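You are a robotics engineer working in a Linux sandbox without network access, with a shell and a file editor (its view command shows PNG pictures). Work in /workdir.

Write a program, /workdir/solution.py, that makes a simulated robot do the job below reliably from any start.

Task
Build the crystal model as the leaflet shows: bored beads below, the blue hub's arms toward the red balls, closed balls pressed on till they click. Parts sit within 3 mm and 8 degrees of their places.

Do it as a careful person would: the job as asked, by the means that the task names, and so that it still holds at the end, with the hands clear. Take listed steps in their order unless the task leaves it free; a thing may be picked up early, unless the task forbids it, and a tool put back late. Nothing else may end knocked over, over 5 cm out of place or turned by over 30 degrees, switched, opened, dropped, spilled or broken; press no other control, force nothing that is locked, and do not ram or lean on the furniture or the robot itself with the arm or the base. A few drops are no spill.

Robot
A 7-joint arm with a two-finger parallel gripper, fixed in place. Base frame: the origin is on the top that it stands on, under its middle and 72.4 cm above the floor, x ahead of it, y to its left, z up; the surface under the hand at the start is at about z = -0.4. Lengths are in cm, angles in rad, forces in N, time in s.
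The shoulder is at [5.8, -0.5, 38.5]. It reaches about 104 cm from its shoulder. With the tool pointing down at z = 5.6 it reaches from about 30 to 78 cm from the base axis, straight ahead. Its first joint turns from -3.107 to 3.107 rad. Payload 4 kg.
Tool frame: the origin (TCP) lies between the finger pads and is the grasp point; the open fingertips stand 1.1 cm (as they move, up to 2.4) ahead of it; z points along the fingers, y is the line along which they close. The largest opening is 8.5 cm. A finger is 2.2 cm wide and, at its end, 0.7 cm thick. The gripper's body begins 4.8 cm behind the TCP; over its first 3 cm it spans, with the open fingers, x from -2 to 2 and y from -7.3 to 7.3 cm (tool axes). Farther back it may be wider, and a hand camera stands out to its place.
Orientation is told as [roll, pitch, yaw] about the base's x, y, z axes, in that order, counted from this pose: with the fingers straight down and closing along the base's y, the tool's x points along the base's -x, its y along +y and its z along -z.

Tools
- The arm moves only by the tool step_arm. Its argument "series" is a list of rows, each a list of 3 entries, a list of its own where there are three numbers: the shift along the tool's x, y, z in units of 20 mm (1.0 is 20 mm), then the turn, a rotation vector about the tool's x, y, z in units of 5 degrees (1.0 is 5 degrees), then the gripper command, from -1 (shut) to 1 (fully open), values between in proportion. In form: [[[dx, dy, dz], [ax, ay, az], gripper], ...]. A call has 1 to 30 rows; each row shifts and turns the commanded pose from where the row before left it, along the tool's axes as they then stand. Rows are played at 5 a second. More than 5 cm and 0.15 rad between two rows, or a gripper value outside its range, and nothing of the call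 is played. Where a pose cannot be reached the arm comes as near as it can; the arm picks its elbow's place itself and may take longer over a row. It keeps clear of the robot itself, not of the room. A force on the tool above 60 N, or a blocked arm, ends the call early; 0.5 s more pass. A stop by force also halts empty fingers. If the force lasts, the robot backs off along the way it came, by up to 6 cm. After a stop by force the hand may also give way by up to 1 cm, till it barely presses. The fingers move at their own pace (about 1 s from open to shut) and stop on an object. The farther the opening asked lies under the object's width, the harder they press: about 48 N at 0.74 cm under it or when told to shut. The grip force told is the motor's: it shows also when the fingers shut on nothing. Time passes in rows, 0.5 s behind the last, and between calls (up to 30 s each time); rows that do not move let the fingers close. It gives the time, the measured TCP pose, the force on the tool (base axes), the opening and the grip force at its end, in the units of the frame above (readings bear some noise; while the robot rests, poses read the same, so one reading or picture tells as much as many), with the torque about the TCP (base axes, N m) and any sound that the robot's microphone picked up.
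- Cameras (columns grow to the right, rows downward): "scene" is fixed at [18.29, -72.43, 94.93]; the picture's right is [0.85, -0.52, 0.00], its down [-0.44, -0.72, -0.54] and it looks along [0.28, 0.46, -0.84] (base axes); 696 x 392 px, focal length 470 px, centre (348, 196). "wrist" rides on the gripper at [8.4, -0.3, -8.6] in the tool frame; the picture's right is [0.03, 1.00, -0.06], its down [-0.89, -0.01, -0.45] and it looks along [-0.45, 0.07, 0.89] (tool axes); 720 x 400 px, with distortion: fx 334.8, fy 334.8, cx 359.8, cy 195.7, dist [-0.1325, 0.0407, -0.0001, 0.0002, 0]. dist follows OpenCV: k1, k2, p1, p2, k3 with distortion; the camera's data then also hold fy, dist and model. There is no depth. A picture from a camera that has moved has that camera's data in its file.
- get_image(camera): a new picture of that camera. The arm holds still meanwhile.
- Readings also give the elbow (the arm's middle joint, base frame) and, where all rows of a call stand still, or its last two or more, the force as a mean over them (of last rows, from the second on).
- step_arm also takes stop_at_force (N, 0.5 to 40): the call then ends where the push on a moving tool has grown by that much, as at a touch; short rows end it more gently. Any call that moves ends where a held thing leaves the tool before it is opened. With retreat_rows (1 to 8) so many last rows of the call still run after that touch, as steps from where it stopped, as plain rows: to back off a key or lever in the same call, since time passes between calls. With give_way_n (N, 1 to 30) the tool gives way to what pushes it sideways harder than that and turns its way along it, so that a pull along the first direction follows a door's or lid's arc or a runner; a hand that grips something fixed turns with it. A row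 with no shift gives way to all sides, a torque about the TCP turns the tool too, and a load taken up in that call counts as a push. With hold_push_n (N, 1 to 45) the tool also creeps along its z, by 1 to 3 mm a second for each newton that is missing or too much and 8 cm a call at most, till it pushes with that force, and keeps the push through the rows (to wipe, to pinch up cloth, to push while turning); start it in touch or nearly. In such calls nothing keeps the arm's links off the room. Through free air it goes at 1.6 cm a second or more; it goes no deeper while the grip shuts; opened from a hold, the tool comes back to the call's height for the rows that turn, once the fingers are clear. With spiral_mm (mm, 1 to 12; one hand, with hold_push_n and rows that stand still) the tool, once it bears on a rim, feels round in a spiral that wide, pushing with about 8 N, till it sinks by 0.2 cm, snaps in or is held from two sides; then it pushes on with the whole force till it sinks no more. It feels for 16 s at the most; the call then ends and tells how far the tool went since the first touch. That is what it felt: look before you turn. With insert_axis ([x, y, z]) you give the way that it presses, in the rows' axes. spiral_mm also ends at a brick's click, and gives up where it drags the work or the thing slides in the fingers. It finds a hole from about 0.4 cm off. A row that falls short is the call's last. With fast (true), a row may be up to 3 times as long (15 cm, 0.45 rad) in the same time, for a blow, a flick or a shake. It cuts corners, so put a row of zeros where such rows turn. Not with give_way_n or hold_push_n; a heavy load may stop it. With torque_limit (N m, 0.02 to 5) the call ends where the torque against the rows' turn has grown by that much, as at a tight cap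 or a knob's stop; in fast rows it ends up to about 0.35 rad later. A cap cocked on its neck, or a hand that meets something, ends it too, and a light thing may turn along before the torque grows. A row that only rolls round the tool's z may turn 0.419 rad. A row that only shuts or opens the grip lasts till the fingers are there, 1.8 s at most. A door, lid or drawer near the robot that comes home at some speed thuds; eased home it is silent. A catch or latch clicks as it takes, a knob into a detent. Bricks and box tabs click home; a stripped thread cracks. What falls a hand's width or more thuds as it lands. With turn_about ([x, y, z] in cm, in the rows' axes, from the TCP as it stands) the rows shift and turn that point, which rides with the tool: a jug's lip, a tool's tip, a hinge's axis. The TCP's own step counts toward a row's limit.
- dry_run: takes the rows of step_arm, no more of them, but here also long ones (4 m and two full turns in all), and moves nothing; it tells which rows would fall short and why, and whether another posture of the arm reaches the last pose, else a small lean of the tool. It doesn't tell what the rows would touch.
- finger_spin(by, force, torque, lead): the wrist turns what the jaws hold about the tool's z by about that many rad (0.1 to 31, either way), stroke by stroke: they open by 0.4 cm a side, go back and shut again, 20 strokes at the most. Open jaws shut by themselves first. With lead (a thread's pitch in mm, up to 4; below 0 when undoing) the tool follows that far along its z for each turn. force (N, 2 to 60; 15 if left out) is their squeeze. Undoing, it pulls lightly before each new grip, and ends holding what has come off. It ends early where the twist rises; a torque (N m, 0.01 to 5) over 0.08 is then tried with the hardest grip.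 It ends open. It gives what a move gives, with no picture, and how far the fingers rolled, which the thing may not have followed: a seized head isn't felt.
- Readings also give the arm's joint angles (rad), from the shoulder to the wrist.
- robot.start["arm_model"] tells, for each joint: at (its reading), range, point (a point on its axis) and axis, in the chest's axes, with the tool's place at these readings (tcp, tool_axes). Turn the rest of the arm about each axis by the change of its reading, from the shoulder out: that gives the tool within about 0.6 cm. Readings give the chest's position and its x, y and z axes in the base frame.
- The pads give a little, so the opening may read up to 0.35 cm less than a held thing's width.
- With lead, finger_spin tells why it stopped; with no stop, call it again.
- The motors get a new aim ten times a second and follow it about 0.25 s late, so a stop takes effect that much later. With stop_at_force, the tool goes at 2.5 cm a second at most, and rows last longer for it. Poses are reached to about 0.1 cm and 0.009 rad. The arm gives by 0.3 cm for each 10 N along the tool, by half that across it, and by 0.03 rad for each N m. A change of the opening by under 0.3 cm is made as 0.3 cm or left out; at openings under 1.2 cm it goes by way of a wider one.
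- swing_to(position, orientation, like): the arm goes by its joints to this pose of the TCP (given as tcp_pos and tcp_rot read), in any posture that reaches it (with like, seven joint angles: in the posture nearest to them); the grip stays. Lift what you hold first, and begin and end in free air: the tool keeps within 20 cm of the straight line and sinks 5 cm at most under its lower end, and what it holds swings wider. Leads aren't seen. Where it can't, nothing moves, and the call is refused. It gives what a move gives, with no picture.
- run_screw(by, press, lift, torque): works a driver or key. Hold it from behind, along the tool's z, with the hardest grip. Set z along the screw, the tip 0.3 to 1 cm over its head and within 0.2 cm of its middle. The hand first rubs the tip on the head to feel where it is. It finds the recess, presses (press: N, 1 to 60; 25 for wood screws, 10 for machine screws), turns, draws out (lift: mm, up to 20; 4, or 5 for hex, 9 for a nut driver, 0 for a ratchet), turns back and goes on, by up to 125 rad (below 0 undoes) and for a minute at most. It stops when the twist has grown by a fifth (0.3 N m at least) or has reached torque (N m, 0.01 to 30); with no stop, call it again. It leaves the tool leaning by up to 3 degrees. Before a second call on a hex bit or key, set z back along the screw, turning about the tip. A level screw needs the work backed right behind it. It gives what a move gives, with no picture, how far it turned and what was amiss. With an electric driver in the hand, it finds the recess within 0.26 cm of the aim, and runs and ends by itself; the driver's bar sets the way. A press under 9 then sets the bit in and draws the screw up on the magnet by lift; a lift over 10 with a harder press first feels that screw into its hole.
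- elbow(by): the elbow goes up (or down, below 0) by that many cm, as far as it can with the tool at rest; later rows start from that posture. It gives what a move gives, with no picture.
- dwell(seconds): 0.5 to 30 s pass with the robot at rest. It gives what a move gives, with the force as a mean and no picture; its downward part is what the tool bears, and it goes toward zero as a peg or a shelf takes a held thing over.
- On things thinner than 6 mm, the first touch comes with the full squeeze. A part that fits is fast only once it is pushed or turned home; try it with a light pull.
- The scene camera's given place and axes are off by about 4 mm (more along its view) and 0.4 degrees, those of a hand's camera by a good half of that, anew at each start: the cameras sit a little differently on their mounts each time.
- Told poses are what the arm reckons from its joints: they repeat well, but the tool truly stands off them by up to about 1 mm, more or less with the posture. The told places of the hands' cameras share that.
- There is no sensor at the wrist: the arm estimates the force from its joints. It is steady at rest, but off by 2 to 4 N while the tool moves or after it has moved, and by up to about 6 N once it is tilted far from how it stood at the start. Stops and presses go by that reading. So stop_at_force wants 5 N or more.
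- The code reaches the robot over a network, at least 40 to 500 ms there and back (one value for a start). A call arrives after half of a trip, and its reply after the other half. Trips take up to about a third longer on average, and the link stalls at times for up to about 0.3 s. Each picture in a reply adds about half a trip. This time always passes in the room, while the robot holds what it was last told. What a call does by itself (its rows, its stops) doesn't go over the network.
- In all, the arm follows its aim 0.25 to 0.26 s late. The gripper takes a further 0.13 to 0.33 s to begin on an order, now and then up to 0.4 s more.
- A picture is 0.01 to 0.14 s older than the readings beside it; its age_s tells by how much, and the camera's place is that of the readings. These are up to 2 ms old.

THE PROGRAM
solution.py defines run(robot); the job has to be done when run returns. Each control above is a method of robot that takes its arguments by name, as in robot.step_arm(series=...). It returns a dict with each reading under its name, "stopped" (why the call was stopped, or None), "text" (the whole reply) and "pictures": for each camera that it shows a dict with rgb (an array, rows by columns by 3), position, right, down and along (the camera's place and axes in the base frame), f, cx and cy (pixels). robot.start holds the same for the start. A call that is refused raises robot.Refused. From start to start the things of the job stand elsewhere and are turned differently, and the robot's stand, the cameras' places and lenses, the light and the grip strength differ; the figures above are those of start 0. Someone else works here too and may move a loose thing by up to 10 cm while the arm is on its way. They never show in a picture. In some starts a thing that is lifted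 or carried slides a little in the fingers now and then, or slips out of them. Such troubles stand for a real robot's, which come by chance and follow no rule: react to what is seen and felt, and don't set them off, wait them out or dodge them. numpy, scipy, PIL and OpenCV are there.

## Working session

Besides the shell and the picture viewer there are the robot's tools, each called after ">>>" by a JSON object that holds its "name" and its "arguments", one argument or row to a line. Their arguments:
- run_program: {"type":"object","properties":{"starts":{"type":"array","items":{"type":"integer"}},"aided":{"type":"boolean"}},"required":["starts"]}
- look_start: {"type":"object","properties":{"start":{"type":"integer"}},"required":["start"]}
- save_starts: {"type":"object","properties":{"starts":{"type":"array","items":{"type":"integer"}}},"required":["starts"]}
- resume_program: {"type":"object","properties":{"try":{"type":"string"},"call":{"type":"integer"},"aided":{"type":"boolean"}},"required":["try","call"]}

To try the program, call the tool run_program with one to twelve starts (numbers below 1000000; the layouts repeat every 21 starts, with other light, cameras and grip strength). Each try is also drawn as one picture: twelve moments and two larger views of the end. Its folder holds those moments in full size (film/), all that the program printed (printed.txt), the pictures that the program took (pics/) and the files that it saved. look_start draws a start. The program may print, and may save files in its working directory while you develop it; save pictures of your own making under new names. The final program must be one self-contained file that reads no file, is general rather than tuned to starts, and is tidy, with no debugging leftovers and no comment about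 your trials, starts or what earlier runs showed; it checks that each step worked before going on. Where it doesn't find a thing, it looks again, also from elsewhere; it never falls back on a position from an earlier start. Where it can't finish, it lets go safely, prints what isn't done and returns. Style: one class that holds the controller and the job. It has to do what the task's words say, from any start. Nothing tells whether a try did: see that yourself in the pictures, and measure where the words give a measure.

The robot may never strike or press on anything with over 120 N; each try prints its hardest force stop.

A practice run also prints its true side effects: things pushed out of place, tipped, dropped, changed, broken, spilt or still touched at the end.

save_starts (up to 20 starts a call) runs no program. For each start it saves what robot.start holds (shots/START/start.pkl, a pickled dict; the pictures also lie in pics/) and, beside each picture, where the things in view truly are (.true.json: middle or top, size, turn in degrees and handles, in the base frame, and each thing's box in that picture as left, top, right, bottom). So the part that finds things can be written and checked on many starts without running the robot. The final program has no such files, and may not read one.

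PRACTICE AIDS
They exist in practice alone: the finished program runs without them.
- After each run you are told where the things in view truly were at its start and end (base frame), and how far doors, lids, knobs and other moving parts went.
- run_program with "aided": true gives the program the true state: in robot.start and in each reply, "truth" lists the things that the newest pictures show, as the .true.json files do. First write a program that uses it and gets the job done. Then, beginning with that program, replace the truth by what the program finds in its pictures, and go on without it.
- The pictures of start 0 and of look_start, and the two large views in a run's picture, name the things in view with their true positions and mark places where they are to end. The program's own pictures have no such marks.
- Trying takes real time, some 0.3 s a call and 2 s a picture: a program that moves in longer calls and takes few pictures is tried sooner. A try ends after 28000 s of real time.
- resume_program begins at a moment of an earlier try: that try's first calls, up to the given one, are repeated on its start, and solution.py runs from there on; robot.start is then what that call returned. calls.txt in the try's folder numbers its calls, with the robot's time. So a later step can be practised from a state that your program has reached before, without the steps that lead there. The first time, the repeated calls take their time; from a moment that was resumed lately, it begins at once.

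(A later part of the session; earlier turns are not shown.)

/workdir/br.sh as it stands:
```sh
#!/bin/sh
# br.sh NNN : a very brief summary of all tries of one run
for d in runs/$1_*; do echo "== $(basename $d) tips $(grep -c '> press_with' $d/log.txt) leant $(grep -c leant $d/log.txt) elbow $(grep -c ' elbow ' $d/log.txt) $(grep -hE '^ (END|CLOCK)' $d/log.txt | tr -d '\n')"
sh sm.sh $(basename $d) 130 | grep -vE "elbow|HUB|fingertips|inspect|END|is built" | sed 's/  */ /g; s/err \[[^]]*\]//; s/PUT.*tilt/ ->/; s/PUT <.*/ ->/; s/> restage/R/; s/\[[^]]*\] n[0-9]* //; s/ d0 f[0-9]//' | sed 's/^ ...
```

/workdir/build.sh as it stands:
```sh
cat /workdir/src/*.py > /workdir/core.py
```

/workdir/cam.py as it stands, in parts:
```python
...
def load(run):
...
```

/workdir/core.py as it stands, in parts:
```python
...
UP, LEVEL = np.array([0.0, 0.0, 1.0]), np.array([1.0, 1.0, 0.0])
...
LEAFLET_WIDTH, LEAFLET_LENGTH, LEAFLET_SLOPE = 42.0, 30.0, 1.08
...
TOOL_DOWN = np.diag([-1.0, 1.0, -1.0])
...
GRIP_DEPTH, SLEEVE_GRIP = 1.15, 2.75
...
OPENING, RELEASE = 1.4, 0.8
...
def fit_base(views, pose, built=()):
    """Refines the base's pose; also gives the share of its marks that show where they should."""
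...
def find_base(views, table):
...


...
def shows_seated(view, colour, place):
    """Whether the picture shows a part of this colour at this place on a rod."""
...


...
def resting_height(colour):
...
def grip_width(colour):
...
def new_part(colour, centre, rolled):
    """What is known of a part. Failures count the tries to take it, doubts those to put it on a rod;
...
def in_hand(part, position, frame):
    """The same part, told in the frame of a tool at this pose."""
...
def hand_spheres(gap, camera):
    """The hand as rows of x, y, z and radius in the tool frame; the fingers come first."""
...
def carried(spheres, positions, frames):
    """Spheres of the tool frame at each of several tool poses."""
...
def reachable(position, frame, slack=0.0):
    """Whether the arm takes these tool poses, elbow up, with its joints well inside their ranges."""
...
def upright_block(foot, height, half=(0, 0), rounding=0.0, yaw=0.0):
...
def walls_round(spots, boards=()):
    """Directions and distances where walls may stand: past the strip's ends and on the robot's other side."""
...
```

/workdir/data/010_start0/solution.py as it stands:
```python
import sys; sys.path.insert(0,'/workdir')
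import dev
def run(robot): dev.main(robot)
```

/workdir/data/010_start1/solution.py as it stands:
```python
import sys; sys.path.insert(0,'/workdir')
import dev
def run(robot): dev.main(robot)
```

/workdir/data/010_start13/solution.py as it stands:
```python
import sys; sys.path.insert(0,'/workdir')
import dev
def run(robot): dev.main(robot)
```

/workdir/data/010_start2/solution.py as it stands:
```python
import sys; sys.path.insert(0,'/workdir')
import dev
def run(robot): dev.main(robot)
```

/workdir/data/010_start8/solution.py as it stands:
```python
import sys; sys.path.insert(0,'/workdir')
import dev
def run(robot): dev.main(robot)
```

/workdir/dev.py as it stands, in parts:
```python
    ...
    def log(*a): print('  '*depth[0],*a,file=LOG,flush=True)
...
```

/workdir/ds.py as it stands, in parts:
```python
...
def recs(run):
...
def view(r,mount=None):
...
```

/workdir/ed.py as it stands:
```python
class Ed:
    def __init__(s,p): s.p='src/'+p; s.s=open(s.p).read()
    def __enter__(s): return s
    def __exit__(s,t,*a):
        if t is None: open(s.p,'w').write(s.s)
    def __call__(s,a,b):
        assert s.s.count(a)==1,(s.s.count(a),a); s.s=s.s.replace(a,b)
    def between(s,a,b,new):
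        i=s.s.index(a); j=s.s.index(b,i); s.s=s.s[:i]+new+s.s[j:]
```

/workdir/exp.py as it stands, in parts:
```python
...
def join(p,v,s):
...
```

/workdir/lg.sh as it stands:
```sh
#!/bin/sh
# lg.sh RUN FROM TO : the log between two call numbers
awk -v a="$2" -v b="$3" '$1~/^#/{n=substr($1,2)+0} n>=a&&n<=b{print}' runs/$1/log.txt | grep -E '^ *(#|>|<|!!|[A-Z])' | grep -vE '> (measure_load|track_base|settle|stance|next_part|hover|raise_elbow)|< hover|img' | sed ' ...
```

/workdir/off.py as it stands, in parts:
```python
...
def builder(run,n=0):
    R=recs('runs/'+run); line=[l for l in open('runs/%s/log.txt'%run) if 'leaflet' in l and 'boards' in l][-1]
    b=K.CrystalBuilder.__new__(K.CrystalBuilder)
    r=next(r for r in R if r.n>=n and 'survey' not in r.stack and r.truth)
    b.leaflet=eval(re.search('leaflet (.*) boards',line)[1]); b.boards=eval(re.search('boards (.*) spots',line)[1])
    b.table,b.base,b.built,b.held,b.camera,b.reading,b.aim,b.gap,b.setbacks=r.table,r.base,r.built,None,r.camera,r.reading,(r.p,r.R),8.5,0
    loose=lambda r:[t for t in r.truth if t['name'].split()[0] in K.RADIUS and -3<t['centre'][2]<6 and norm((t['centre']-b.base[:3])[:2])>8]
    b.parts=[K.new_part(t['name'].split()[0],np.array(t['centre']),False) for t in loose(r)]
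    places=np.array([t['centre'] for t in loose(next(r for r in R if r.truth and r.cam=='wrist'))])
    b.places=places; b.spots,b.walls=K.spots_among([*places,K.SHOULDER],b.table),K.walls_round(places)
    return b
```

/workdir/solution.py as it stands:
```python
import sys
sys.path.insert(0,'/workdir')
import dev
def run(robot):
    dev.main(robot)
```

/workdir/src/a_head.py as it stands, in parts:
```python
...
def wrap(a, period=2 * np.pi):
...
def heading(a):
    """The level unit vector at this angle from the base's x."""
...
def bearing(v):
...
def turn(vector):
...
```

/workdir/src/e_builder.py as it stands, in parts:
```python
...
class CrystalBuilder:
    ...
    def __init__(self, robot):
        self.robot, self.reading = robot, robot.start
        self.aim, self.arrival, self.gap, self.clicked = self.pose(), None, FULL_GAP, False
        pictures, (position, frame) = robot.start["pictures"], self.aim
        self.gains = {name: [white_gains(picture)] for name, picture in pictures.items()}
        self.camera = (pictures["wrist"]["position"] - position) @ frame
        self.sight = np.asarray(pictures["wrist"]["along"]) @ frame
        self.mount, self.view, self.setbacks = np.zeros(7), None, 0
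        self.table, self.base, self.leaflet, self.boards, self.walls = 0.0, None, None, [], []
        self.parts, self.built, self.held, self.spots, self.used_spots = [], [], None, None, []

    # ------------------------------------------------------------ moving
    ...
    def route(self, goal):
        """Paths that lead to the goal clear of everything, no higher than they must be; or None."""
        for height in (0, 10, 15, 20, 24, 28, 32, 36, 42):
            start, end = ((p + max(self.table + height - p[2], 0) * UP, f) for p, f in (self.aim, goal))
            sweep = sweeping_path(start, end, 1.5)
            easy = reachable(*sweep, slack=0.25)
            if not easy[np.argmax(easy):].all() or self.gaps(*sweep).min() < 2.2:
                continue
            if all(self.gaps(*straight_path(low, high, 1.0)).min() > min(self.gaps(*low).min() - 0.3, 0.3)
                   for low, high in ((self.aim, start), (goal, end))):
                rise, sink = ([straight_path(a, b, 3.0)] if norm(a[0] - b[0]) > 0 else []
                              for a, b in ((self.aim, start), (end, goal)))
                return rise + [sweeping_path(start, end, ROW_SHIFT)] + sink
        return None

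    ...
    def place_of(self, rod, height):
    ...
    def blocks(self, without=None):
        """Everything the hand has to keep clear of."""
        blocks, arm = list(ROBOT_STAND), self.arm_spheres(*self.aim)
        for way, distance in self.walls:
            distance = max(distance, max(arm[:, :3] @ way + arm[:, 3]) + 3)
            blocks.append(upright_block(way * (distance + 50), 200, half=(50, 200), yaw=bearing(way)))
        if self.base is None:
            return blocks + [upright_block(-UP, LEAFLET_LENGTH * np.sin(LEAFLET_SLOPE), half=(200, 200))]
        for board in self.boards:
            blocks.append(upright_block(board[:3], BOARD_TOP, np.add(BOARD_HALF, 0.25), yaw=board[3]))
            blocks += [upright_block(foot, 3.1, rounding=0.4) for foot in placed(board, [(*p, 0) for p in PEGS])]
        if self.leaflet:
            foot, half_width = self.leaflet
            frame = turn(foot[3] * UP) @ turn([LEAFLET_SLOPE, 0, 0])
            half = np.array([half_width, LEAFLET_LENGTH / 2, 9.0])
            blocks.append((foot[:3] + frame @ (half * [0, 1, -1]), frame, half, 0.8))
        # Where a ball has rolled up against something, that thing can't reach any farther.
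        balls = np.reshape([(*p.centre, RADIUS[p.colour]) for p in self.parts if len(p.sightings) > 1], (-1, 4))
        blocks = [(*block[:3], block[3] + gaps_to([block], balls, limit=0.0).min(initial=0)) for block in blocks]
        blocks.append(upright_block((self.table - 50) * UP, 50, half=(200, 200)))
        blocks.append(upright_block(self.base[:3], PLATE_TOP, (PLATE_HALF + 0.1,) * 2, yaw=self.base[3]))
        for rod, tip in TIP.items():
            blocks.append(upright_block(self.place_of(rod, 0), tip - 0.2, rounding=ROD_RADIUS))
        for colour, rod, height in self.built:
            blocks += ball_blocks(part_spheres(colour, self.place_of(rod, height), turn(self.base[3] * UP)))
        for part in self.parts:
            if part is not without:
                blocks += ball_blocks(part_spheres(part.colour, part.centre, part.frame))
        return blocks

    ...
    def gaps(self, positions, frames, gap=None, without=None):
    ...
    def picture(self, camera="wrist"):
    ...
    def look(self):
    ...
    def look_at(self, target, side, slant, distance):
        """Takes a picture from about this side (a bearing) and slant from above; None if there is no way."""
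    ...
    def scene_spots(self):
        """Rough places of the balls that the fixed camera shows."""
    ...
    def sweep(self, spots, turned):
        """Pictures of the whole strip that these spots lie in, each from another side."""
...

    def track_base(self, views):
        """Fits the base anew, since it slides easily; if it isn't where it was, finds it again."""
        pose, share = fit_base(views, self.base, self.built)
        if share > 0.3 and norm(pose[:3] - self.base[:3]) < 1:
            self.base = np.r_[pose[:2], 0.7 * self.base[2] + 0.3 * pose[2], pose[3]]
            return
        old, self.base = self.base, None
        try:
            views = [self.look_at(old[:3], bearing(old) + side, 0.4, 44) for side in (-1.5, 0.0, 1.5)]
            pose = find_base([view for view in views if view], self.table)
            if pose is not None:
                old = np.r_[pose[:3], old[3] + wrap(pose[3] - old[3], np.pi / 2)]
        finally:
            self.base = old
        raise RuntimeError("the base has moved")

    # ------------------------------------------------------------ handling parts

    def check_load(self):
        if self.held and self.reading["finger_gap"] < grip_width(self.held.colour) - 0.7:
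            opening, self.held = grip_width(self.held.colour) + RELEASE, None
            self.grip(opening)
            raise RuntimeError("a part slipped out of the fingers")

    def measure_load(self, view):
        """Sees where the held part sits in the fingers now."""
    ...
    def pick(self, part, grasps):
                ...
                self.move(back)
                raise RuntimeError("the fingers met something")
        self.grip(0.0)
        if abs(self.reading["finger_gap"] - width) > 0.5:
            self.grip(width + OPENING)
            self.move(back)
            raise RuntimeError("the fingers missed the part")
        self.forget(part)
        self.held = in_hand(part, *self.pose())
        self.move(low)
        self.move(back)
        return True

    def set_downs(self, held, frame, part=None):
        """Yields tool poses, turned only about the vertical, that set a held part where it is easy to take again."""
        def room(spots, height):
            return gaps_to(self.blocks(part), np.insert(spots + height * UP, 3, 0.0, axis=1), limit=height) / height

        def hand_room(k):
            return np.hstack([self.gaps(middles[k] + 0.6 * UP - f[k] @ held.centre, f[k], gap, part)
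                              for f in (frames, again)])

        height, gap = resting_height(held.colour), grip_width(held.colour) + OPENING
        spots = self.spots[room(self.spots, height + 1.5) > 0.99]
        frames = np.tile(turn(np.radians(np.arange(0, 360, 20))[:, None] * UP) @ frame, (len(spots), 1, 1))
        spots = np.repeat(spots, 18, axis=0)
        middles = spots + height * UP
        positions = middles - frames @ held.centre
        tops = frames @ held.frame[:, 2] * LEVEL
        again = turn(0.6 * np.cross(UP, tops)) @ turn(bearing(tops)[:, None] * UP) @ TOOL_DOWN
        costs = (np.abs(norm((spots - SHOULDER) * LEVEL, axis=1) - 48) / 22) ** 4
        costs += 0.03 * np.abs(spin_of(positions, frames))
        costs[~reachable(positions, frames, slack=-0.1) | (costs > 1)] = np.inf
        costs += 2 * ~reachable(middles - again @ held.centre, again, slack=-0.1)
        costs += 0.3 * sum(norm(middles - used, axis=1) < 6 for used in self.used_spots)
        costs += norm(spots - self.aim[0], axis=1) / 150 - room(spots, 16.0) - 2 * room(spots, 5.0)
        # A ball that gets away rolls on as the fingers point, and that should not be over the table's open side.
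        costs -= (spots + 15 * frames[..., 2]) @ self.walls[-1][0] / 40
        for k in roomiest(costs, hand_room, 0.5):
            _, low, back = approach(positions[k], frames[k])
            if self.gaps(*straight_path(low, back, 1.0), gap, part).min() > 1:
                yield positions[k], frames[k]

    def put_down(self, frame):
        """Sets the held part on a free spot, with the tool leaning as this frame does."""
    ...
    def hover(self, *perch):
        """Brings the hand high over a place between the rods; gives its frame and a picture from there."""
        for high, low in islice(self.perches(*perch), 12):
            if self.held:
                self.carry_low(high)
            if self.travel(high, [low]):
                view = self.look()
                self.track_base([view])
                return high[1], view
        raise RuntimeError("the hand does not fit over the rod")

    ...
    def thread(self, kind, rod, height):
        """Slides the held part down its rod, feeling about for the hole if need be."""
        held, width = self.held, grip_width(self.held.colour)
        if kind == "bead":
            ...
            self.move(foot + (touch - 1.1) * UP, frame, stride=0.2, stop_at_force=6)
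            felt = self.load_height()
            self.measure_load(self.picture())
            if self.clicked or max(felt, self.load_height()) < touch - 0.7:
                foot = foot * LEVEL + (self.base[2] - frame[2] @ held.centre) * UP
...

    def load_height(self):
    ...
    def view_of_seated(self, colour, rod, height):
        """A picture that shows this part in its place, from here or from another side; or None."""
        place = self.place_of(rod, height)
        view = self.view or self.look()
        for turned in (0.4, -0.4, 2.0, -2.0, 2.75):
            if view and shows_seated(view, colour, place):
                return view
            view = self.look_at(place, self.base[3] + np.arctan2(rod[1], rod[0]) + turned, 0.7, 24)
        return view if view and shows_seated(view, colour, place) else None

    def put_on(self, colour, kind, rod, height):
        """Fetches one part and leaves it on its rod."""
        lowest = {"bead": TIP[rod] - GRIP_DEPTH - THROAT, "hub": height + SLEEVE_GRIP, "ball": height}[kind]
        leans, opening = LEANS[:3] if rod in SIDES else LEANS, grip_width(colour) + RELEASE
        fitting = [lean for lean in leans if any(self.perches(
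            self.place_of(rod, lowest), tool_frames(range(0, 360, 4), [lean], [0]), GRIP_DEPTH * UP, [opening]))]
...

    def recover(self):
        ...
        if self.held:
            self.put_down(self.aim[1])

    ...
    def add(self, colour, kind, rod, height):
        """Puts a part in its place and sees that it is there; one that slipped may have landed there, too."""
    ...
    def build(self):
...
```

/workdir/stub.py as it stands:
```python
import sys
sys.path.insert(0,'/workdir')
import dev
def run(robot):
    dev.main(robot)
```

```bash
cd /workdir; cat > t27.py <<'E'
import os; os.environ['OMP_NUM_THREADS']=os.environ['OPENBLAS_NUM_THREADS']='1'
from ds import *
from multiprocessing import Pool
def job(d):
    out=[]
    for r in recs(d):
        if r.stack and r.stack[-1] in('thread','hover') and r.truth:
            pose,share=K.fit_base([view(r)],r.base,r.built); t=[t for t in r.truth if 'base' in t['name']]
            out.append((r.stack[-1]=='thread',share,norm(pose[:3]-r.base[:3]),norm(pose[:2]-t[0]['centre'][:2]) if t else 0,len(r.built)))
    return out
with Pool(2) as P: A=np.array(sum(P.map(job,sorted(glob.glob('runs/03[34]_*'))),[]))
for k in (0,1):
    B=A[A[:,0]==k]; print(len(B),'share',np.percentile(B[:,1],[0,1,5,50]),'shift',np.percentile(B[:,2],[50,95,99,100]),'err',np.percentile(B[:,3],[50,95,99,100]))
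print(A[np.argsort(A[:,1])[:5]])
E
python3 t27.py; cat job2.py
```

```text
327 share [0.25 0.66 0.71 0.91] shift [0.06 0.13 0.17 0.33] err [0.06 0.18 0.24 5.19]
336 share [0.51 0.69 0.75 0.9 ] shift [0.05 0.12 0.14 0.19] err [0.06 0.16 0.23 0.29]
[[0.   0.25 0.3  5.19 0.  ]
 [1.   0.51 0.08 0.07 9.  ]
 [0.   0.62 0.12 0.18 6.  ]
 [1.   0.62 0.06 0.09 8.  ]
 [0.   0.63 0.13 0.03 8.  ]]
"""Fault injection, for development only."""
import numpy as np, core as K
def job(b,log,true):
    done=set(); thread=b.thread; err=b.hub_error
    def once(k):
        if k in done: return False
        done.add(k); log('!! INJECT',k); return True
    def th(kind,rod,height):
        n=len(b.built)
        if n==1 and once('base1'): b.base=b.base+[5,-4,0,0.3]
        if n==8 and once('base8'): b.base=b.base+[-2,1.5,0,-0.1]
        if n==12 and once('base12'): b.base=b.base+[0.6,0.5,0,0.03]
        if kind=='hub' and once('drophub'): b.grip(3.0); b.grip(0.0)
        return thread(kind,rod,height)
    def he(view,centre):
        return err(view,centre)+(0.1 if b.held else 0)
    b.thread=th; b.hub_error=he
    b.build()
```

```bash
cd /workdir && grep -h -A1 "> track_base" runs/*/log.txt | grep -o "share.*" | sort | uniq -c | head -12 | tr '\n' ' '; cat > e1.py <<'E'
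from ed import Ed
with Ed('e_builder.py') as r:
    r.between('    def track_base(self, views):','    # ------------------------------------------------------------ handling parts','''    def track_base(self, view):
        """Fits the base anew, since it slides easily, and tells whether it is about where it was."""
        pose, share = fit_base([view], self.base, self.built)
        if share < max(0.5 - 0.04 * self.setbacks, 0.3) or norm(pose[:3] - self.base[:3]) > 1:
            return False
        self.base = np.r_[pose[:2], 0.7 * self.base[2] + 0.3 * pose[2], pose[3]]
        return True

    def find_base_again(self):
        old, self.base = self.base, None
        try:
            views = [self.look_at(old[:3], bearing(old) + side, 0.4, 44) for side in (-1.5, 0.0, 1.5)]
        finally:
            self.base = old
        pose = find_base([view for view in views if view], self.table) if any(views) else None
        if pose is not None:
            self.base = np.r_[pose[:3], old[3] + wrap(pose[3] - old[3], np.pi / 2)]

    def check_base(self, view):
        if not self.track_base(view):
            self.find_base_again()
            raise RuntimeError("the base has moved")

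''')
    r('''                self.track_base([view])
''','''                self.check_base(view)
''')
    r('''            felt = self.load_height()
            self.measure_load(self.picture())
''','''            felt, view = self.load_height(), self.picture()
            self.measure_load(view)
            self.check_base(view)
''')
    r.between('''        place = self.place_of(rod, height)
        view = self.view or self.look()''','    def put_on(','''        view = self.view or self.look()
        for turned in (None, 0.4, -0.4, 2.0, -2.0, 2.75):
            if turned:
                side = self.base[3] + np.arctan2(rod[1], rod[0]) + turned
                view = self.look_at(self.place_of(rod, height), side, 0.7, 24)
            if view and shows_seated(view, colour, self.place_of(rod, height)):
                return view
            if view and not self.track_base(view):
                self.find_base_again()
        return None

''')
E
PYTHONPATH=. python3 e1.py && sh build.sh && grep -n "def between" -A8 ed.py; grep -n "handling parts\|def put_on\|def track_base" src/e_builder.py
```

```text
      1 share 0.04       1 share 0.06       1 share 0.25       1 share 0.35       1 share 0.40       1 share 0.42       1 share 0.43       1 share 0.48       1 share 0.50       1 share 0.53       1 share 0.55       2 share 0.57 8:    def between(s,a,b,new):
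9-        i=s.s.index(a); j=s.s.index(b,i); s.s=s.s[:i]+new+s.s[j:]
352:    def track_base(self, view):
375:    # ------------------------------------------------------------ handling parts
738:    def put_on(self, colour, kind, rod, height):
```

```bash
cd /workdir && cat > e1.py <<'E'
from ed import Ed
with Ed('e_builder.py') as r:
    r('upright_block(-UP, LEAFLET_LENGTH * np.sin(LEAFLET_SLOPE), half=(200, 200))','upright_block(-50 * UP, 49 + LEAFLET_LENGTH * np.sin(LEAFLET_SLOPE), half=(200, 200))')
E
PYTHONPATH=. python3 e1.py && sh build.sh && grep -c "    def " src/e_builder.py && grep "    def " src/e_builder.py | sort | uniq -d; wc -l src/e_builder.py
cat > job2.py <<'E'
"""Fault injection, for development only."""
import numpy as np, core as K
def job(b,log,true):
    done=set(); hover=b.hover; put_on=b.put_on
    def once(k):
        if k in done: return False
        done.add(k); log('!! INJECT',k); return True
    def ho(*a):
        o=hover(*a); n=len(b.built)
        if n==0 and once('h0'): b.base=b.base+[3,-4,0,0.2]
        if n==7 and once('h7'): b.base=b.base+np.r_[5*K.heading(b.base[3]+np.pi/2),0]
        return o
    def po(*a):
        put_on(*a); n=len(b.built)
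        if n==3 and once('p3'): b.base=b.base+[-6,3,0,-0.3]
        if n==13 and once('p13'): b.base=b.base+[4,7,0,0.25]
    b.hover=ho; b.put_on=po
    b.build()
E
printf "import sys\nsys.path.insert(0,'/workdir')\nimport dev, job2\ndef run(robot):\n    dev.main(robot,job2.job)\n" > solution.py
```

```text
70
        def room(k):
821 src/e_builder.py
```

>>> {"name": "run_program", "arguments": {
  "starts": [520,521],
  "aided": true
}}

```text
start 520: the program ran to its end; ended at 532 s after 362 calls; force stops 0; side effects: xt red ball3 is still touched; picture: runs/035_start520/film.png
truly, at the start (base frame, cm): crystal model base middle [36.0, -23.6, 6.4], turned -6.0 degrees; green bead middle [2.5, -35.0, 0.7], turned -78.0 degrees; green bead middle [17.9, -13.3, 0.7], turned 19.0 degrees; green bead middle [17.3, -30.8, 1.9], turned 102.0 degrees; green bead middle [46.9, -39.9, 0.7], turned -47.0 degrees; red bead middle [15.0, -23.2, 1.7], turned 18.0 degrees; blue hub middle [59.2, -29.4, 4.0], turned 34.0 degrees; green ball middle [-5.4, -21.9, 0.8], turned 86.0 degrees; green ball middle [40.5, -37.3, 0.8], turned 36.0 degrees; green ball middle [49.8, -26.3, 2.0], turned 63.0 degrees; green ball middle [76.2, -33.1, 0.8], turned -114.0 degrees; red ball middle [32.1, -36.0, 0.6], turned 24.0 degrees; red ball middle [71.0, -20.2, 1.8], turned 123.0 degrees; red ball middle [78.5, -27.2, 0.6], turned -10.0 degrees; red ball middle [63.9, -19.6, 1.8], turned 2.0 degrees; red ball middle [2.6, -25.1, 1.8], turned 69.0 degrees
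truly, at the end (base frame, cm): crystal model base middle [36.0, -23.6, 6.4], turned -6.0 degrees; green bead middle [41.5, -19.1, 3.6], turned 4.0 degrees; green bead middle [40.5, -29.0, 3.6], turned 31.0 degrees; green bead middle [30.6, -28.1, 3.6], turned 111.0 degrees; green bead middle [31.6, -18.1, 3.6], turned -50.0 degrees; red bead middle [36.0, -23.6, 3.6], turned 161.0 degrees; blue hub middle [36.0, -23.6, 8.5], turned 84.0 degrees; green ball middle [-5.4, -21.9, 0.8], turned 86.0 degrees; green ball middle [40.5, -37.3, 0.8], turned 36.0 degrees; green ball middle [49.8, -26.3, 2.0], turned 63.0 degrees; green ball middle [76.2, -33.1, 0.8], turned -114.0 degrees; red ball middle [36.5, -18.6, 8.6], turned 5.0 degrees; red ball middle [71.0, -20.2, 1.8], turned 123.0 degrees; red ball middle [78.5, -27.2, 0.6], turned -10.0 degrees; red ball middle [38.8, -18.8, 29.9], turned 25.0 degrees; red ball middle [2.6, -25.1, 1.8], turned 69.0 degrees
Not done: there is no room to set the part down; no red ball on the rod at (0, 5); no red

start 521: the program ran to its end; ended at 92 s after 60 calls; force stops 0; side effects: none; picture: runs/035_start521/film.png
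truly, at the start (base frame, cm): crystal model base middle [27.9, 34.9, 6.7], turned 91.0 degrees; green bead middle [41.0, 27.2, 1.1], turned 81.0 degrees; green bead middle [40.8, 6.9, 1.1], turned 134.0 degrees; green bead middle [38.3, -3.4, 1.1], turned 60.0 degrees; green bead middle [27.9, 5.7, 2.3], turned 10.0 degrees; red bead middle [15.7, 17.7, 0.8], turned 95.0 degrees; blue hub middle [45.0, 54.3, 3.1], turned 80.0 degrees; green ball middle [28.4, 48.9, 2.3], turned -113.0 degrees; green ball middle [39.5, 17.4, 1.1], turned 147.0 degrees; green ball middle [33.5, 78.3, 1.1], turned 29.0 degrees; green ball middle [44.4, 45.1, 1.1], turned 144.0 degrees; red ball middle [20.1, 51.3, 2.1], turned 57.0 degrees; red ball middle [39.3, 11.2, 0.9], turned -171.0 degrees; red ball middle [41.1, 34.4, 0.9], turned -122.0 degrees; red ball middle [20.8, 18.7, 2.1], turned -76.0 degrees; red ball middle [38.9, 65.5, 0.9], turned -67.0 degrees
truly, at the end (base frame, cm): crystal model base middle [27.9, 34.9, 6.7], turned 91.0 degrees; green bead middle [41.0, 27.2, 1.1], turned 81.0 degrees; green bead middle [40.8, 6.9, 1.1], turned 134.0 degrees; green bead middle [38.3, -3.4, 1.1], turned 60.0 degrees; green bead middle [27.9, 5.7, 2.3], turned 10.0 degrees; red bead middle [15.7, 17.7, 0.8], turned 95.0 degrees; blue hub middle [45.0, 54.3, 3.1], turned 80.0 degrees; green ball middle [28.4, 48.9, 2.3], turned -113.0 degrees; green ball middle [39.5, 17.4, 1.1], turned 147.0 degrees; green ball middle [33.5, 78.3, 1.1], turned 29.0 degrees; green ball middle [44.4, 45.1, 1.1], turned 144.0 degrees; red ball middle [20.1, 51.3, 2.1], turned 57.0 degrees; red ball middle [39.3, 11.2, 0.9], turned -171.0 degrees; red ball middle [41.1, 34.4, 0.9], turned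 -122.0 degrees; red ball middle [20.8, 18.7, 2.1], turned -76.0 degrees; red ball middle [38.9, 65.5, 0.9], turned -67.0 degrees
Not done: the base was not found; no red bead on the rod at (0, 0); no green bead on the r
```

```bash
cd /workdir && cp stub.py solution.py; sh br.sh 035 700; for d in runs/035_*; do grep -E "INJECT|> find_base_again|ADDED" $d/log.txt | sed 's/^ *//; s/ADDED.*/A/' | tr '\n' ';'; echo; done
```

```text
== 035_start520 tips 0 leant 0 elbow 10  CLOCK 531.7 END built 7 cpu 27
!! the base has moved; -> 0;!! INJECT p3;!! a part is not where it was;R <blue hole None>; -> 180;!! the base has moved;!! there is no room to set the part down;PRINT Not done: there is no room to set the part down; no red ball on the rod at (0, 5); no red ball on the rod at (-5, 0); no red;

== 035_start521 tips 0 leant 0 elbow 0  CLOCK 88.3 END built 0 cpu 54
!! the base was not found;PRINT Not done: the base was not found; no red bead on the rod at (0, 0); no green bead on the rod at (5, 5); no green bead on the;

!! INJECT h0;> find_base_again;A;A;A;!! INJECT p3;> find_base_again;A;A;A;A;!! INJECT h7;> find_base_again;
```

```bash
cd /workdir && sh lg.sh 035_start521 0 22 170 | head -24; echo; grep -n -A60 "INJECT h7" runs/035_start520/log.txt | sed 's/^[0-9]*-* *//; s/, / /g; s/  */ /g' | grep -E "^(#|!!|fit_base|<|> (find|look))" | grep -v img | cut -c1-190 | head -34
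```

```text
> survey
> unwind
#1 t1 3 [1.35 45.93 33.04] [0.002 0.0 0.0] F [-0.4 -0.3 -1.3] g 8.53 0.1 q 
#2 t2 1 [1.32 45.93 33.0] [0.0 0.0 0.0] F [-0.5 -0.3 -1.0] g 8.53 0.0 q 
> look_at [33.24 -0.08 2. ] 4.46 0.50 42
< look_at None
> look_at [34.77 7.02 2. ] 5.76 0.70 42
< look_at None
> look_at [36.3 14.13 2. ] 6.86 0.20 42
< look_at None
> look_at [37.83 21.23 2. ] 2.56 0.50 42
< look_at None
> look_at [39.36 28.33 2. ] 3.76 0.70 42
< look_at None
> look_at [40.89 35.43 2. ] 5.56 0.20 42
< look_at None
> look_at [42.42 42.53 2. ] 4.46 0.50 42
< look_at None
> calibrate_camera list
< calibrate_camera list
> look_at [33.23 -0.07 2. ] 5.46 0.50 42
< look_at None
> look_at [34.76 7.03 2. ] 6.76 0.70 42
< look_at None

#342 t506 4 [25.93 -22.5 11.59] [0.002 -0.005 2.536] F [1.4 0.9 1.3] g 2.96 37.8 q 
#343 t507 1 [26.0 -22.56 11.64] [0.004 -0.005 2.538] F [1.6 0.7 1.4] g 2.96 37.4 q 
#344 t508 1 [26.0 -22.56 11.63] [0.002 -0.005 2.538] F [1.7 0.7 1.4] g 2.96 38.0 q 
#345 t509 1 [26.07 -22.45 11.63] [0.004 -0.005 2.538] F [1.7 -0.1 0.8] g 2.96 37.9 q 
#346 t511 8 [26.02 -22.47 9.94] [-0.005 -0.005 2.538] F [0.1 -1.0 1.7] g 2.96 38.3 q 
fit_base d [ 0.02 -0.02 0.02] 0.17 share 0.28
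< track_base False
> find_base_again
> look_at [ 30.99 -23.02 -0.74] -2.14 0.40 44
#349 t515 8 [25.99 -22.57 31.22] [-0.005 -0.003 2.538] F [1.0 -1.5 1.2] g 2.96 37.4 q [-0.6 0.1 0.3 2.1 -0. 1. 0.3] 
#350 t517 9 [25.28 -25.53 31.1] [0.103 -0.049 1.381] F [0.2 -0.4 0.5] g 2.96 37.5 q [-0.5 0.2 0.4 2. -0.1 1.1 -0.8] 
#351 t520 8 [25.37 -29.81 31.12] [0.183 0.105 0.365] F [1.2 -0.9 0.7] g 2.96 37.5 q [-0.5 0.4 0.7 1.8 -0.2 1.2 -1.6] 
#352 elbow 2.9 t521 dev 7.3 -> 5.9 [0. 0. 0.] {'out of reach approached as far as the arm can': 'row 1'}
#353 t522 1 [25.36 -29.79 30.88] [0.183 0.105 0.356] F [0.3 -0.6 0.3] g 2.96 38.0 q 
> look_at [ 30.99 -23.02 -0.74] -0.64 0.40 44
#356 t525 6 [30.8 -29.86 30.87] [0.155 0.087 1.115] F [0.6 -0.6 0.3] g 2.96 37.6 q [-0.5 0.4 0.4 1.8 -0. 1.1 -1.2] 
#357 t527 5 [36.66 -29.73 30.89] [0.179 0.106 1.754] F [0.6 0.4 0.1] g 2.96 38.2 q [-0.4 0.4 0.3 1.7 0.1 1.1 -0.8] 
> look_at [ 30.99 -23.02 -0.74] 0.86 0.40 44
#360 t530 6 [37.16 -23.17 30.88] [0.15 0.084 2.517] F [0.9 -1.3 1.5] g 2.96 37.8 q [-0.5 0.3 0.1 1.9 0.2 0.9 -0.2] 
#361 t532 5 [38.58 -18.61 30.88] [0.18 0.11 -3.133] F [1.1 0.0 0.7] g 2.96 37.9 q [-0.5 0.2 -0.1 2. 0.2 0.8 0.3] 
fit_base d [0.12 0.18 0.24] -2.81 share 0.80
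fit_base d [ 0.97 1.17 -0.04] 7.22 share 0.00
fit_base d [-0.08 -0.07 0.09] 0.23 share 0.00
fit_base d [ 0.25 -0.08 0. ] 1.95 share 0.00
fit_base d [-1.64 -0.97 0.01] -4.74 share 0.00
!! the base has moved
!! the base has moved
!! the base has moved
!! there is no room to set the part down
!! there is no room to set the part down
!! there is no room to set the part down
!! there is no room to set the part down
!! there is no room to set the part down
!! there is no room to set the part down
```

```bash
cd /workdir && cat > t28.py <<'E'
import os; os.environ['OMP_NUM_THREADS']=os.environ['OPENBLAS_NUM_THREADS']='1'
from off import *
from itertools import islice
b=builder('035_start520',362); r=[r for r in recs('runs/035_start520') if r.held][-1]; b.base=[r for r in recs('runs/035_start520') if r.base is not None][-2].base if b.base is None else b.base
E
sed -i 's/and r.truth)$/and r.truth and r.base is not None)/; s/^    return b/    b.used_spots=[]; b.sight=K.unit([-0.45,0.07,0.89]); return b/' off.py
cat > t28.py <<'E'
import os; os.environ['OMP_NUM_THREADS']=os.environ['OPENBLAS_NUM_THREADS']='1'
from off import *
b=builder('035_start520',338); r=[r for r in recs('runs/035_start520') if r.held][-1]
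h=K.new_part('red',r.held[1],False); h.frame=r.held[2]
print('520',h.centre,any(b.set_downs(h,r.R)))
for z in (1.15,0.5,0,-0.5): h.centre=np.array([0,0,z]); print(z,any(b.set_downs(h,K.TOOL_DOWN)),end=' ')
b=builder('034_start519',0); b.base=None; b.walls=[]; b.reading['finger_gap']=8.5
b.aim=(np.array([1.32,45.93,33.]),K.TOOL_DOWN); print('\n521 gap at start',b.gaps(*b.aim).min())
E
python3 t28.py; cat > e1.py <<'E'
from ed import Ed
with Ed('e_builder.py') as r:
    r('''            if not easy[np.argmax(easy):].all() or self.gaps(*sweep).min() < 2.2:
''','''            least = 2.2 if height < LEAFLET_LENGTH else min(2.2, self.gaps(*start).min() - 0.5)
            if not easy[np.argmax(easy):].all() or self.gaps(*sweep).min() < least:
''')
    r.between('        def hand_room(k):','        spots = self.spots[','''        def hand_room(k):
            return np.hstack([self.gaps(positions[k] + 0.6 * UP, frames[k], gap, part),
                              self.gaps(next_positions[k], next_frames[k], gap, part)])

        gap = grip_width(held.colour) + OPENING
        hand = carried(hand_spheres(gap, self.camera), -frame @ held.centre, frame)
        height = max(resting_height(held.colour), *(hand[:, 3] - hand[:, 2]))
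''')
    r('''        again = turn(0.6 * np.cross(UP, tops)) @ turn(bearing(tops)[:, None] * UP) @ TOOL_DOWN
''','''        next_frames = turn(0.6 * np.cross(UP, tops)) @ turn(bearing(tops)[:, None] * UP) @ TOOL_DOWN
        next_positions = middles + UP - GRIP_DEPTH * next_frames[..., 2]
''')
    r('reachable(middles - again @ held.centre, again, slack=-0.1)','reachable(next_positions, next_frames, slack=-0.1)')
    r('''        self.held = in_hand(part, *self.pose())
''','''        self.held, self.picked_with = in_hand(part, *self.pose()), frame
''')
    r('self.put_down(self.aim[1])','self.put_down(self.picked_with)')
    r('''        self.parts, self.built, self.held, self.spots, self.used_spots = [], [], None, None, []
''','''        self.parts, self.built, self.spots, self.used_spots = [], [], None, []
        self.held, self.picked_with = None, TOOL_DOWN
''')
E
PYTHONPATH=. python3 e1.py && sh build.sh && python3 t28.py
for f in runs/*/log.txt; do grep -m1 "#1 " $f; done | tr -d '[],' | awk '{printf "%.0f %.0f\n", atan2($5,$4-6)*57.3, sqrt(($4-6)^2+$5^2)}' | sort -n | uniq | awk '{a[NR]=$0; if(!mn||$2<mn)mn=$2; if($2>mx)mx=$2} END{print a[1],"|",a[2],"|",a[NR-1],"|",a[NR],"r",mn,mx}'
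```

```text
520 [ 0.08 -0.    1.06] False
1.15 True 0.5 False 0 False -0.5 False 
521 gap at start -2.233466694138386
520 [ 0.08 -0.    1.06] True
1.15 True 0.5 True 0 True -0.5 True 
521 gap at start -2.233466694138386
-87 47 | -80 53 | 96 46 | 180 6 r 6 57
```

```bash
cd /workdir && cat > e1.py <<'E'
from ed import Ed
with Ed('e_builder.py') as r:
    r('''min(2.2, self.gaps(*start).min() - 0.5)
            if not easy[np.argmax(easy):].all() or self.gaps(*sweep).min() < least:
''','''np.minimum(2.2, self.gaps(*start) - 1)
            if not easy[np.argmax(easy):].all() or np.any(self.gaps(*sweep) < least):
''')
E
PYTHONPATH=. python3 e1.py && sh build.sh && cat > t29.py <<'E'
"""Offline: can the survey's first sweep be planned from many start poses?"""
import os; os.environ['OMP_NUM_THREADS']=os.environ['OPENBLAS_NUM_THREADS']='1'
from ds import *
from multiprocessing import Pool
class B(K.CrystalBuilder):
    def travel(s,goal,onward=()):
        if s.route(goal) is None: return False
        s.aim=goal; return True
    def look(s): return 1
def job(n):
    try: st=pickle.load(open('shots/%d/start.pkl'%n,'rb'))
    except Exception: return ''
    b=B(K.Record(start=st,get_image=lambda camera:st)); spots=np.array(b.scene_spots()); b.walls=K.walls_round(spots); rng=np.random.default_rng(n); out=[]
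    front=K.bearing(-b.walls[-1][0]); p0=b.aim[0]
    for k in range(5):
        a=front+rng.uniform(-2,2); r=rng.uniform(34,58)
        p=p0 if k==0 else K.SHOULDER*K.LEVEL+r*K.heading(a)+33*K.UP
        if abs(K.bearing(p-K.SHOULDER))>1.9: continue
        b.aim=(p,K.TOOL_DOWN); g=b.gaps(*b.aim).min(); c=len(list(b.sweep(spots,0.)))
        if c<7: out.append('(%.0f,%.0f gap %.1f):%d'%(np.degrees(K.bearing(p-K.SHOULDER)),norm((p-K.SHOULDER)[:2]),g,c))
    return '%d %s; '%(n,' '.join(out)) if out else ''
with Pool(2) as P: print(''.join(P.map(job,range(40))),'done')
E
time python3 t29.py
```

```text
 done
real	0m13.500s
user	0m25.456s
sys	0m0.208s
```

```bash
cd /workdir; printf "import sys\nsys.path.insert(0,'/workdir')\nimport dev, job2\ndef run(robot):\n    dev.main(robot,job2.job)\n" > stub2.py; cp stub2.py solution.py
```

```text
(no output)
```

>>> {"name": "run_program", "arguments": {
  "starts": [520,521],
  "aided": true
}}

```text
start 520: the program ran to its end; ended at 999 s after 708 calls; force stops 0; side effects: none; picture: runs/036_start520/film.png
truly, at the start (base frame, cm): crystal model base middle [36.0, -23.6, 6.4], turned -6.0 degrees; green bead middle [2.5, -35.0, 0.7], turned -78.0 degrees; green bead middle [17.9, -13.3, 0.7], turned 19.0 degrees; green bead middle [17.3, -30.8, 1.9], turned 102.0 degrees; green bead middle [46.9, -39.9, 0.7], turned -47.0 degrees; red bead middle [15.0, -23.2, 1.7], turned 18.0 degrees; blue hub middle [59.2, -29.4, 4.0], turned 34.0 degrees; green ball middle [-5.4, -21.9, 0.8], turned 86.0 degrees; green ball middle [40.5, -37.3, 0.8], turned 36.0 degrees; green ball middle [49.8, -26.3, 2.0], turned 63.0 degrees; green ball middle [76.2, -33.1, 0.8], turned -114.0 degrees; red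 ball middle [32.1, -36.0, 0.6], turned 24.0 degrees; red ball middle [71.0, -20.2, 1.8], turned 123.0 degrees; red ball middle [78.5, -27.2, 0.6], turned -10.0 degrees; red ball middle [63.9, -19.6, 1.8], turned 2.0 degrees; red ball middle [2.6, -25.1, 1.8], turned 69.0 degrees
truly, at the end (base frame, cm): crystal model base middle [35.8, -23.7, 6.4], turned -7.0 degrees; green bead middle [41.4, -19.4, 3.6], turned 5.0 degrees; green bead middle [40.1, -29.4, 3.6], turned 24.0 degrees; green bead middle [30.2, -28.1, 3.6], turned 112.0 degrees; green bead middle [31.5, -18.2, 3.6], turned -38.0 degrees; red bead middle [35.8, -23.7, 3.6], turned -38.0 degrees; blue hub middle [35.8, -23.7, 8.5], turned -8.0 degrees; green ball middle [41.4, -19.4, 13.6], turned 175.0 degrees; green ball middle [30.2, -28.1, 13.6], turned 18.0 degrees; green ball middle [31.5, -18.1, 13.6], turned 55.0 degrees; green ball middle [40.1, -29.3, 13.6], turned -137.0 degrees; red ball middle [36.4, -18.8, 8.6], turned 4.0 degrees; red ball middle [40.8, -24.3, 8.6], turned 61.0 degrees; red ball middle [35.8, -23.7, 13.6], turned 88.0 degrees; red ball middle [35.2, -28.7, 8.6], turned -34.0 degrees; red ball middle [30.8, -23.1, 8.6], turned 128.0 degrees
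The model is built.

start 521: the program ran to its end; ended at 1235 s after 873 calls; force stops 0; side effects: none; picture: runs/036_start521/film.png
truly, at the start (base frame, cm): crystal model base middle [27.9, 34.9, 6.7], turned 91.0 degrees; green bead middle [41.0, 27.2, 1.1], turned 81.0 degrees; green bead middle [40.8, 6.9, 1.1], turned 134.0 degrees; green bead middle [38.3, -3.4, 1.1], turned 60.0 degrees; green bead middle [27.9, 5.7, 2.3], turned 10.0 degrees; red bead middle [15.7, 17.7, 0.8], turned 95.0 degrees; blue hub middle [45.0, 54.3, 3.1], turned 80.0 degrees; green ball middle [28.4, 48.9, 2.3], turned -113.0 degrees; green ball middle [39.5, 17.4, 1.1], turned 147.0 degrees; green ball middle [33.5, 78.3, 1.1], turned 29.0 degrees; green ball middle [44.4, 45.1, 1.1], turned 144.0 degrees; red ball middle [20.1, 51.3, 2.1], turned 57.0 degrees; red ball middle [39.3, 11.2, 0.9], turned -171.0 degrees; red ball middle [41.1, 34.4, 0.9], turned -122.0 degrees; red ball middle [20.8, 18.7, 2.1], turned -76.0 degrees; red ball middle [38.9, 65.5, 0.9], turned -67.0 degrees
truly, at the end (base frame, cm): crystal model base middle [27.9, 34.9, 6.7], turned 91.0 degrees; green bead middle [32.9, 30.1, 3.9], turned 51.0 degrees; green bead middle [22.7, 39.8, 3.9], turned 178.0 degrees; green bead middle [22.9, 29.8, 3.9], turned 127.0 degrees; green bead middle [32.8, 40.0, 3.9], turned 53.0 degrees; red bead middle [27.9, 34.9, 3.9], turned -141.0 degrees; blue hub middle [27.9, 34.9, 8.8], turned 94.0 degrees; green ball middle [32.8, 40.0, 13.9], turned -123.0 degrees; green ball middle [22.9, 29.9, 13.9], turned 175.0 degrees; green ball middle [32.9, 30.0, 13.9], turned 120.0 degrees; green ball middle [22.8, 39.9, 13.9],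 turned 163.0 degrees; red ball middle [27.9, 29.9, 9.0], turned -6.0 degrees; red ball middle [27.9, 34.9, 14.0], turned 55.0 degrees; red ball middle [32.9, 35.0, 9.0], turned -136.0 degrees; red ball middle [27.8, 39.9, 9.0], turned -155.0 degrees; red ball middle [22.9, 34.9, 9.0], turned 21.0 degrees
The model is built.
```

```bash
cd /workdir && cp stub.py solution.py; sh br.sh 036 700; for d in runs/036_*; do grep -E "INJECT|> find_base_again|ADDED" $d/log.txt | sed 's/^ *//; s/ADDED.*/A/' | tr '\n' ';'; echo; done
```

```text
== 036_start520 tips 2 leant 0 elbow 15  CLOCK 998.5 END built 15 cpu 40
!! the base has moved; -> 0;!! INJECT p3;!! the base has moved; -> 0;!! the fingers met something;R <red hole None>; -> 0;!! INJECT p13;

== 036_start521 tips 2 leant 0 elbow 21  CLOCK 1234.5 END built 15 cpu 50
!! the base has moved; -> 0;!! a part is not where it was;!! INJECT p3;> search green;R <green hole 34>; -> 0;!! the base has moved; -> 0;R <red hole 107>; -> 0;!! INJECT p13;R <green hole None>; -> 0;

!! INJECT h0;> find_base_again;A;A;A;!! INJECT p3;> find_base_again;A;A;A;A;!! INJECT h7;> find_base_again;A;A;A;A;A;A;!! INJECT p13;> find_base_again;A;A;
!! INJECT h0;> find_base_again;A;A;A;!! INJECT p3;> find_base_again;A;A;A;A;!! INJECT h7;> find_base_again;A;A;A;A;A;A;!! INJECT p13;> find_base_again;A;A;
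```

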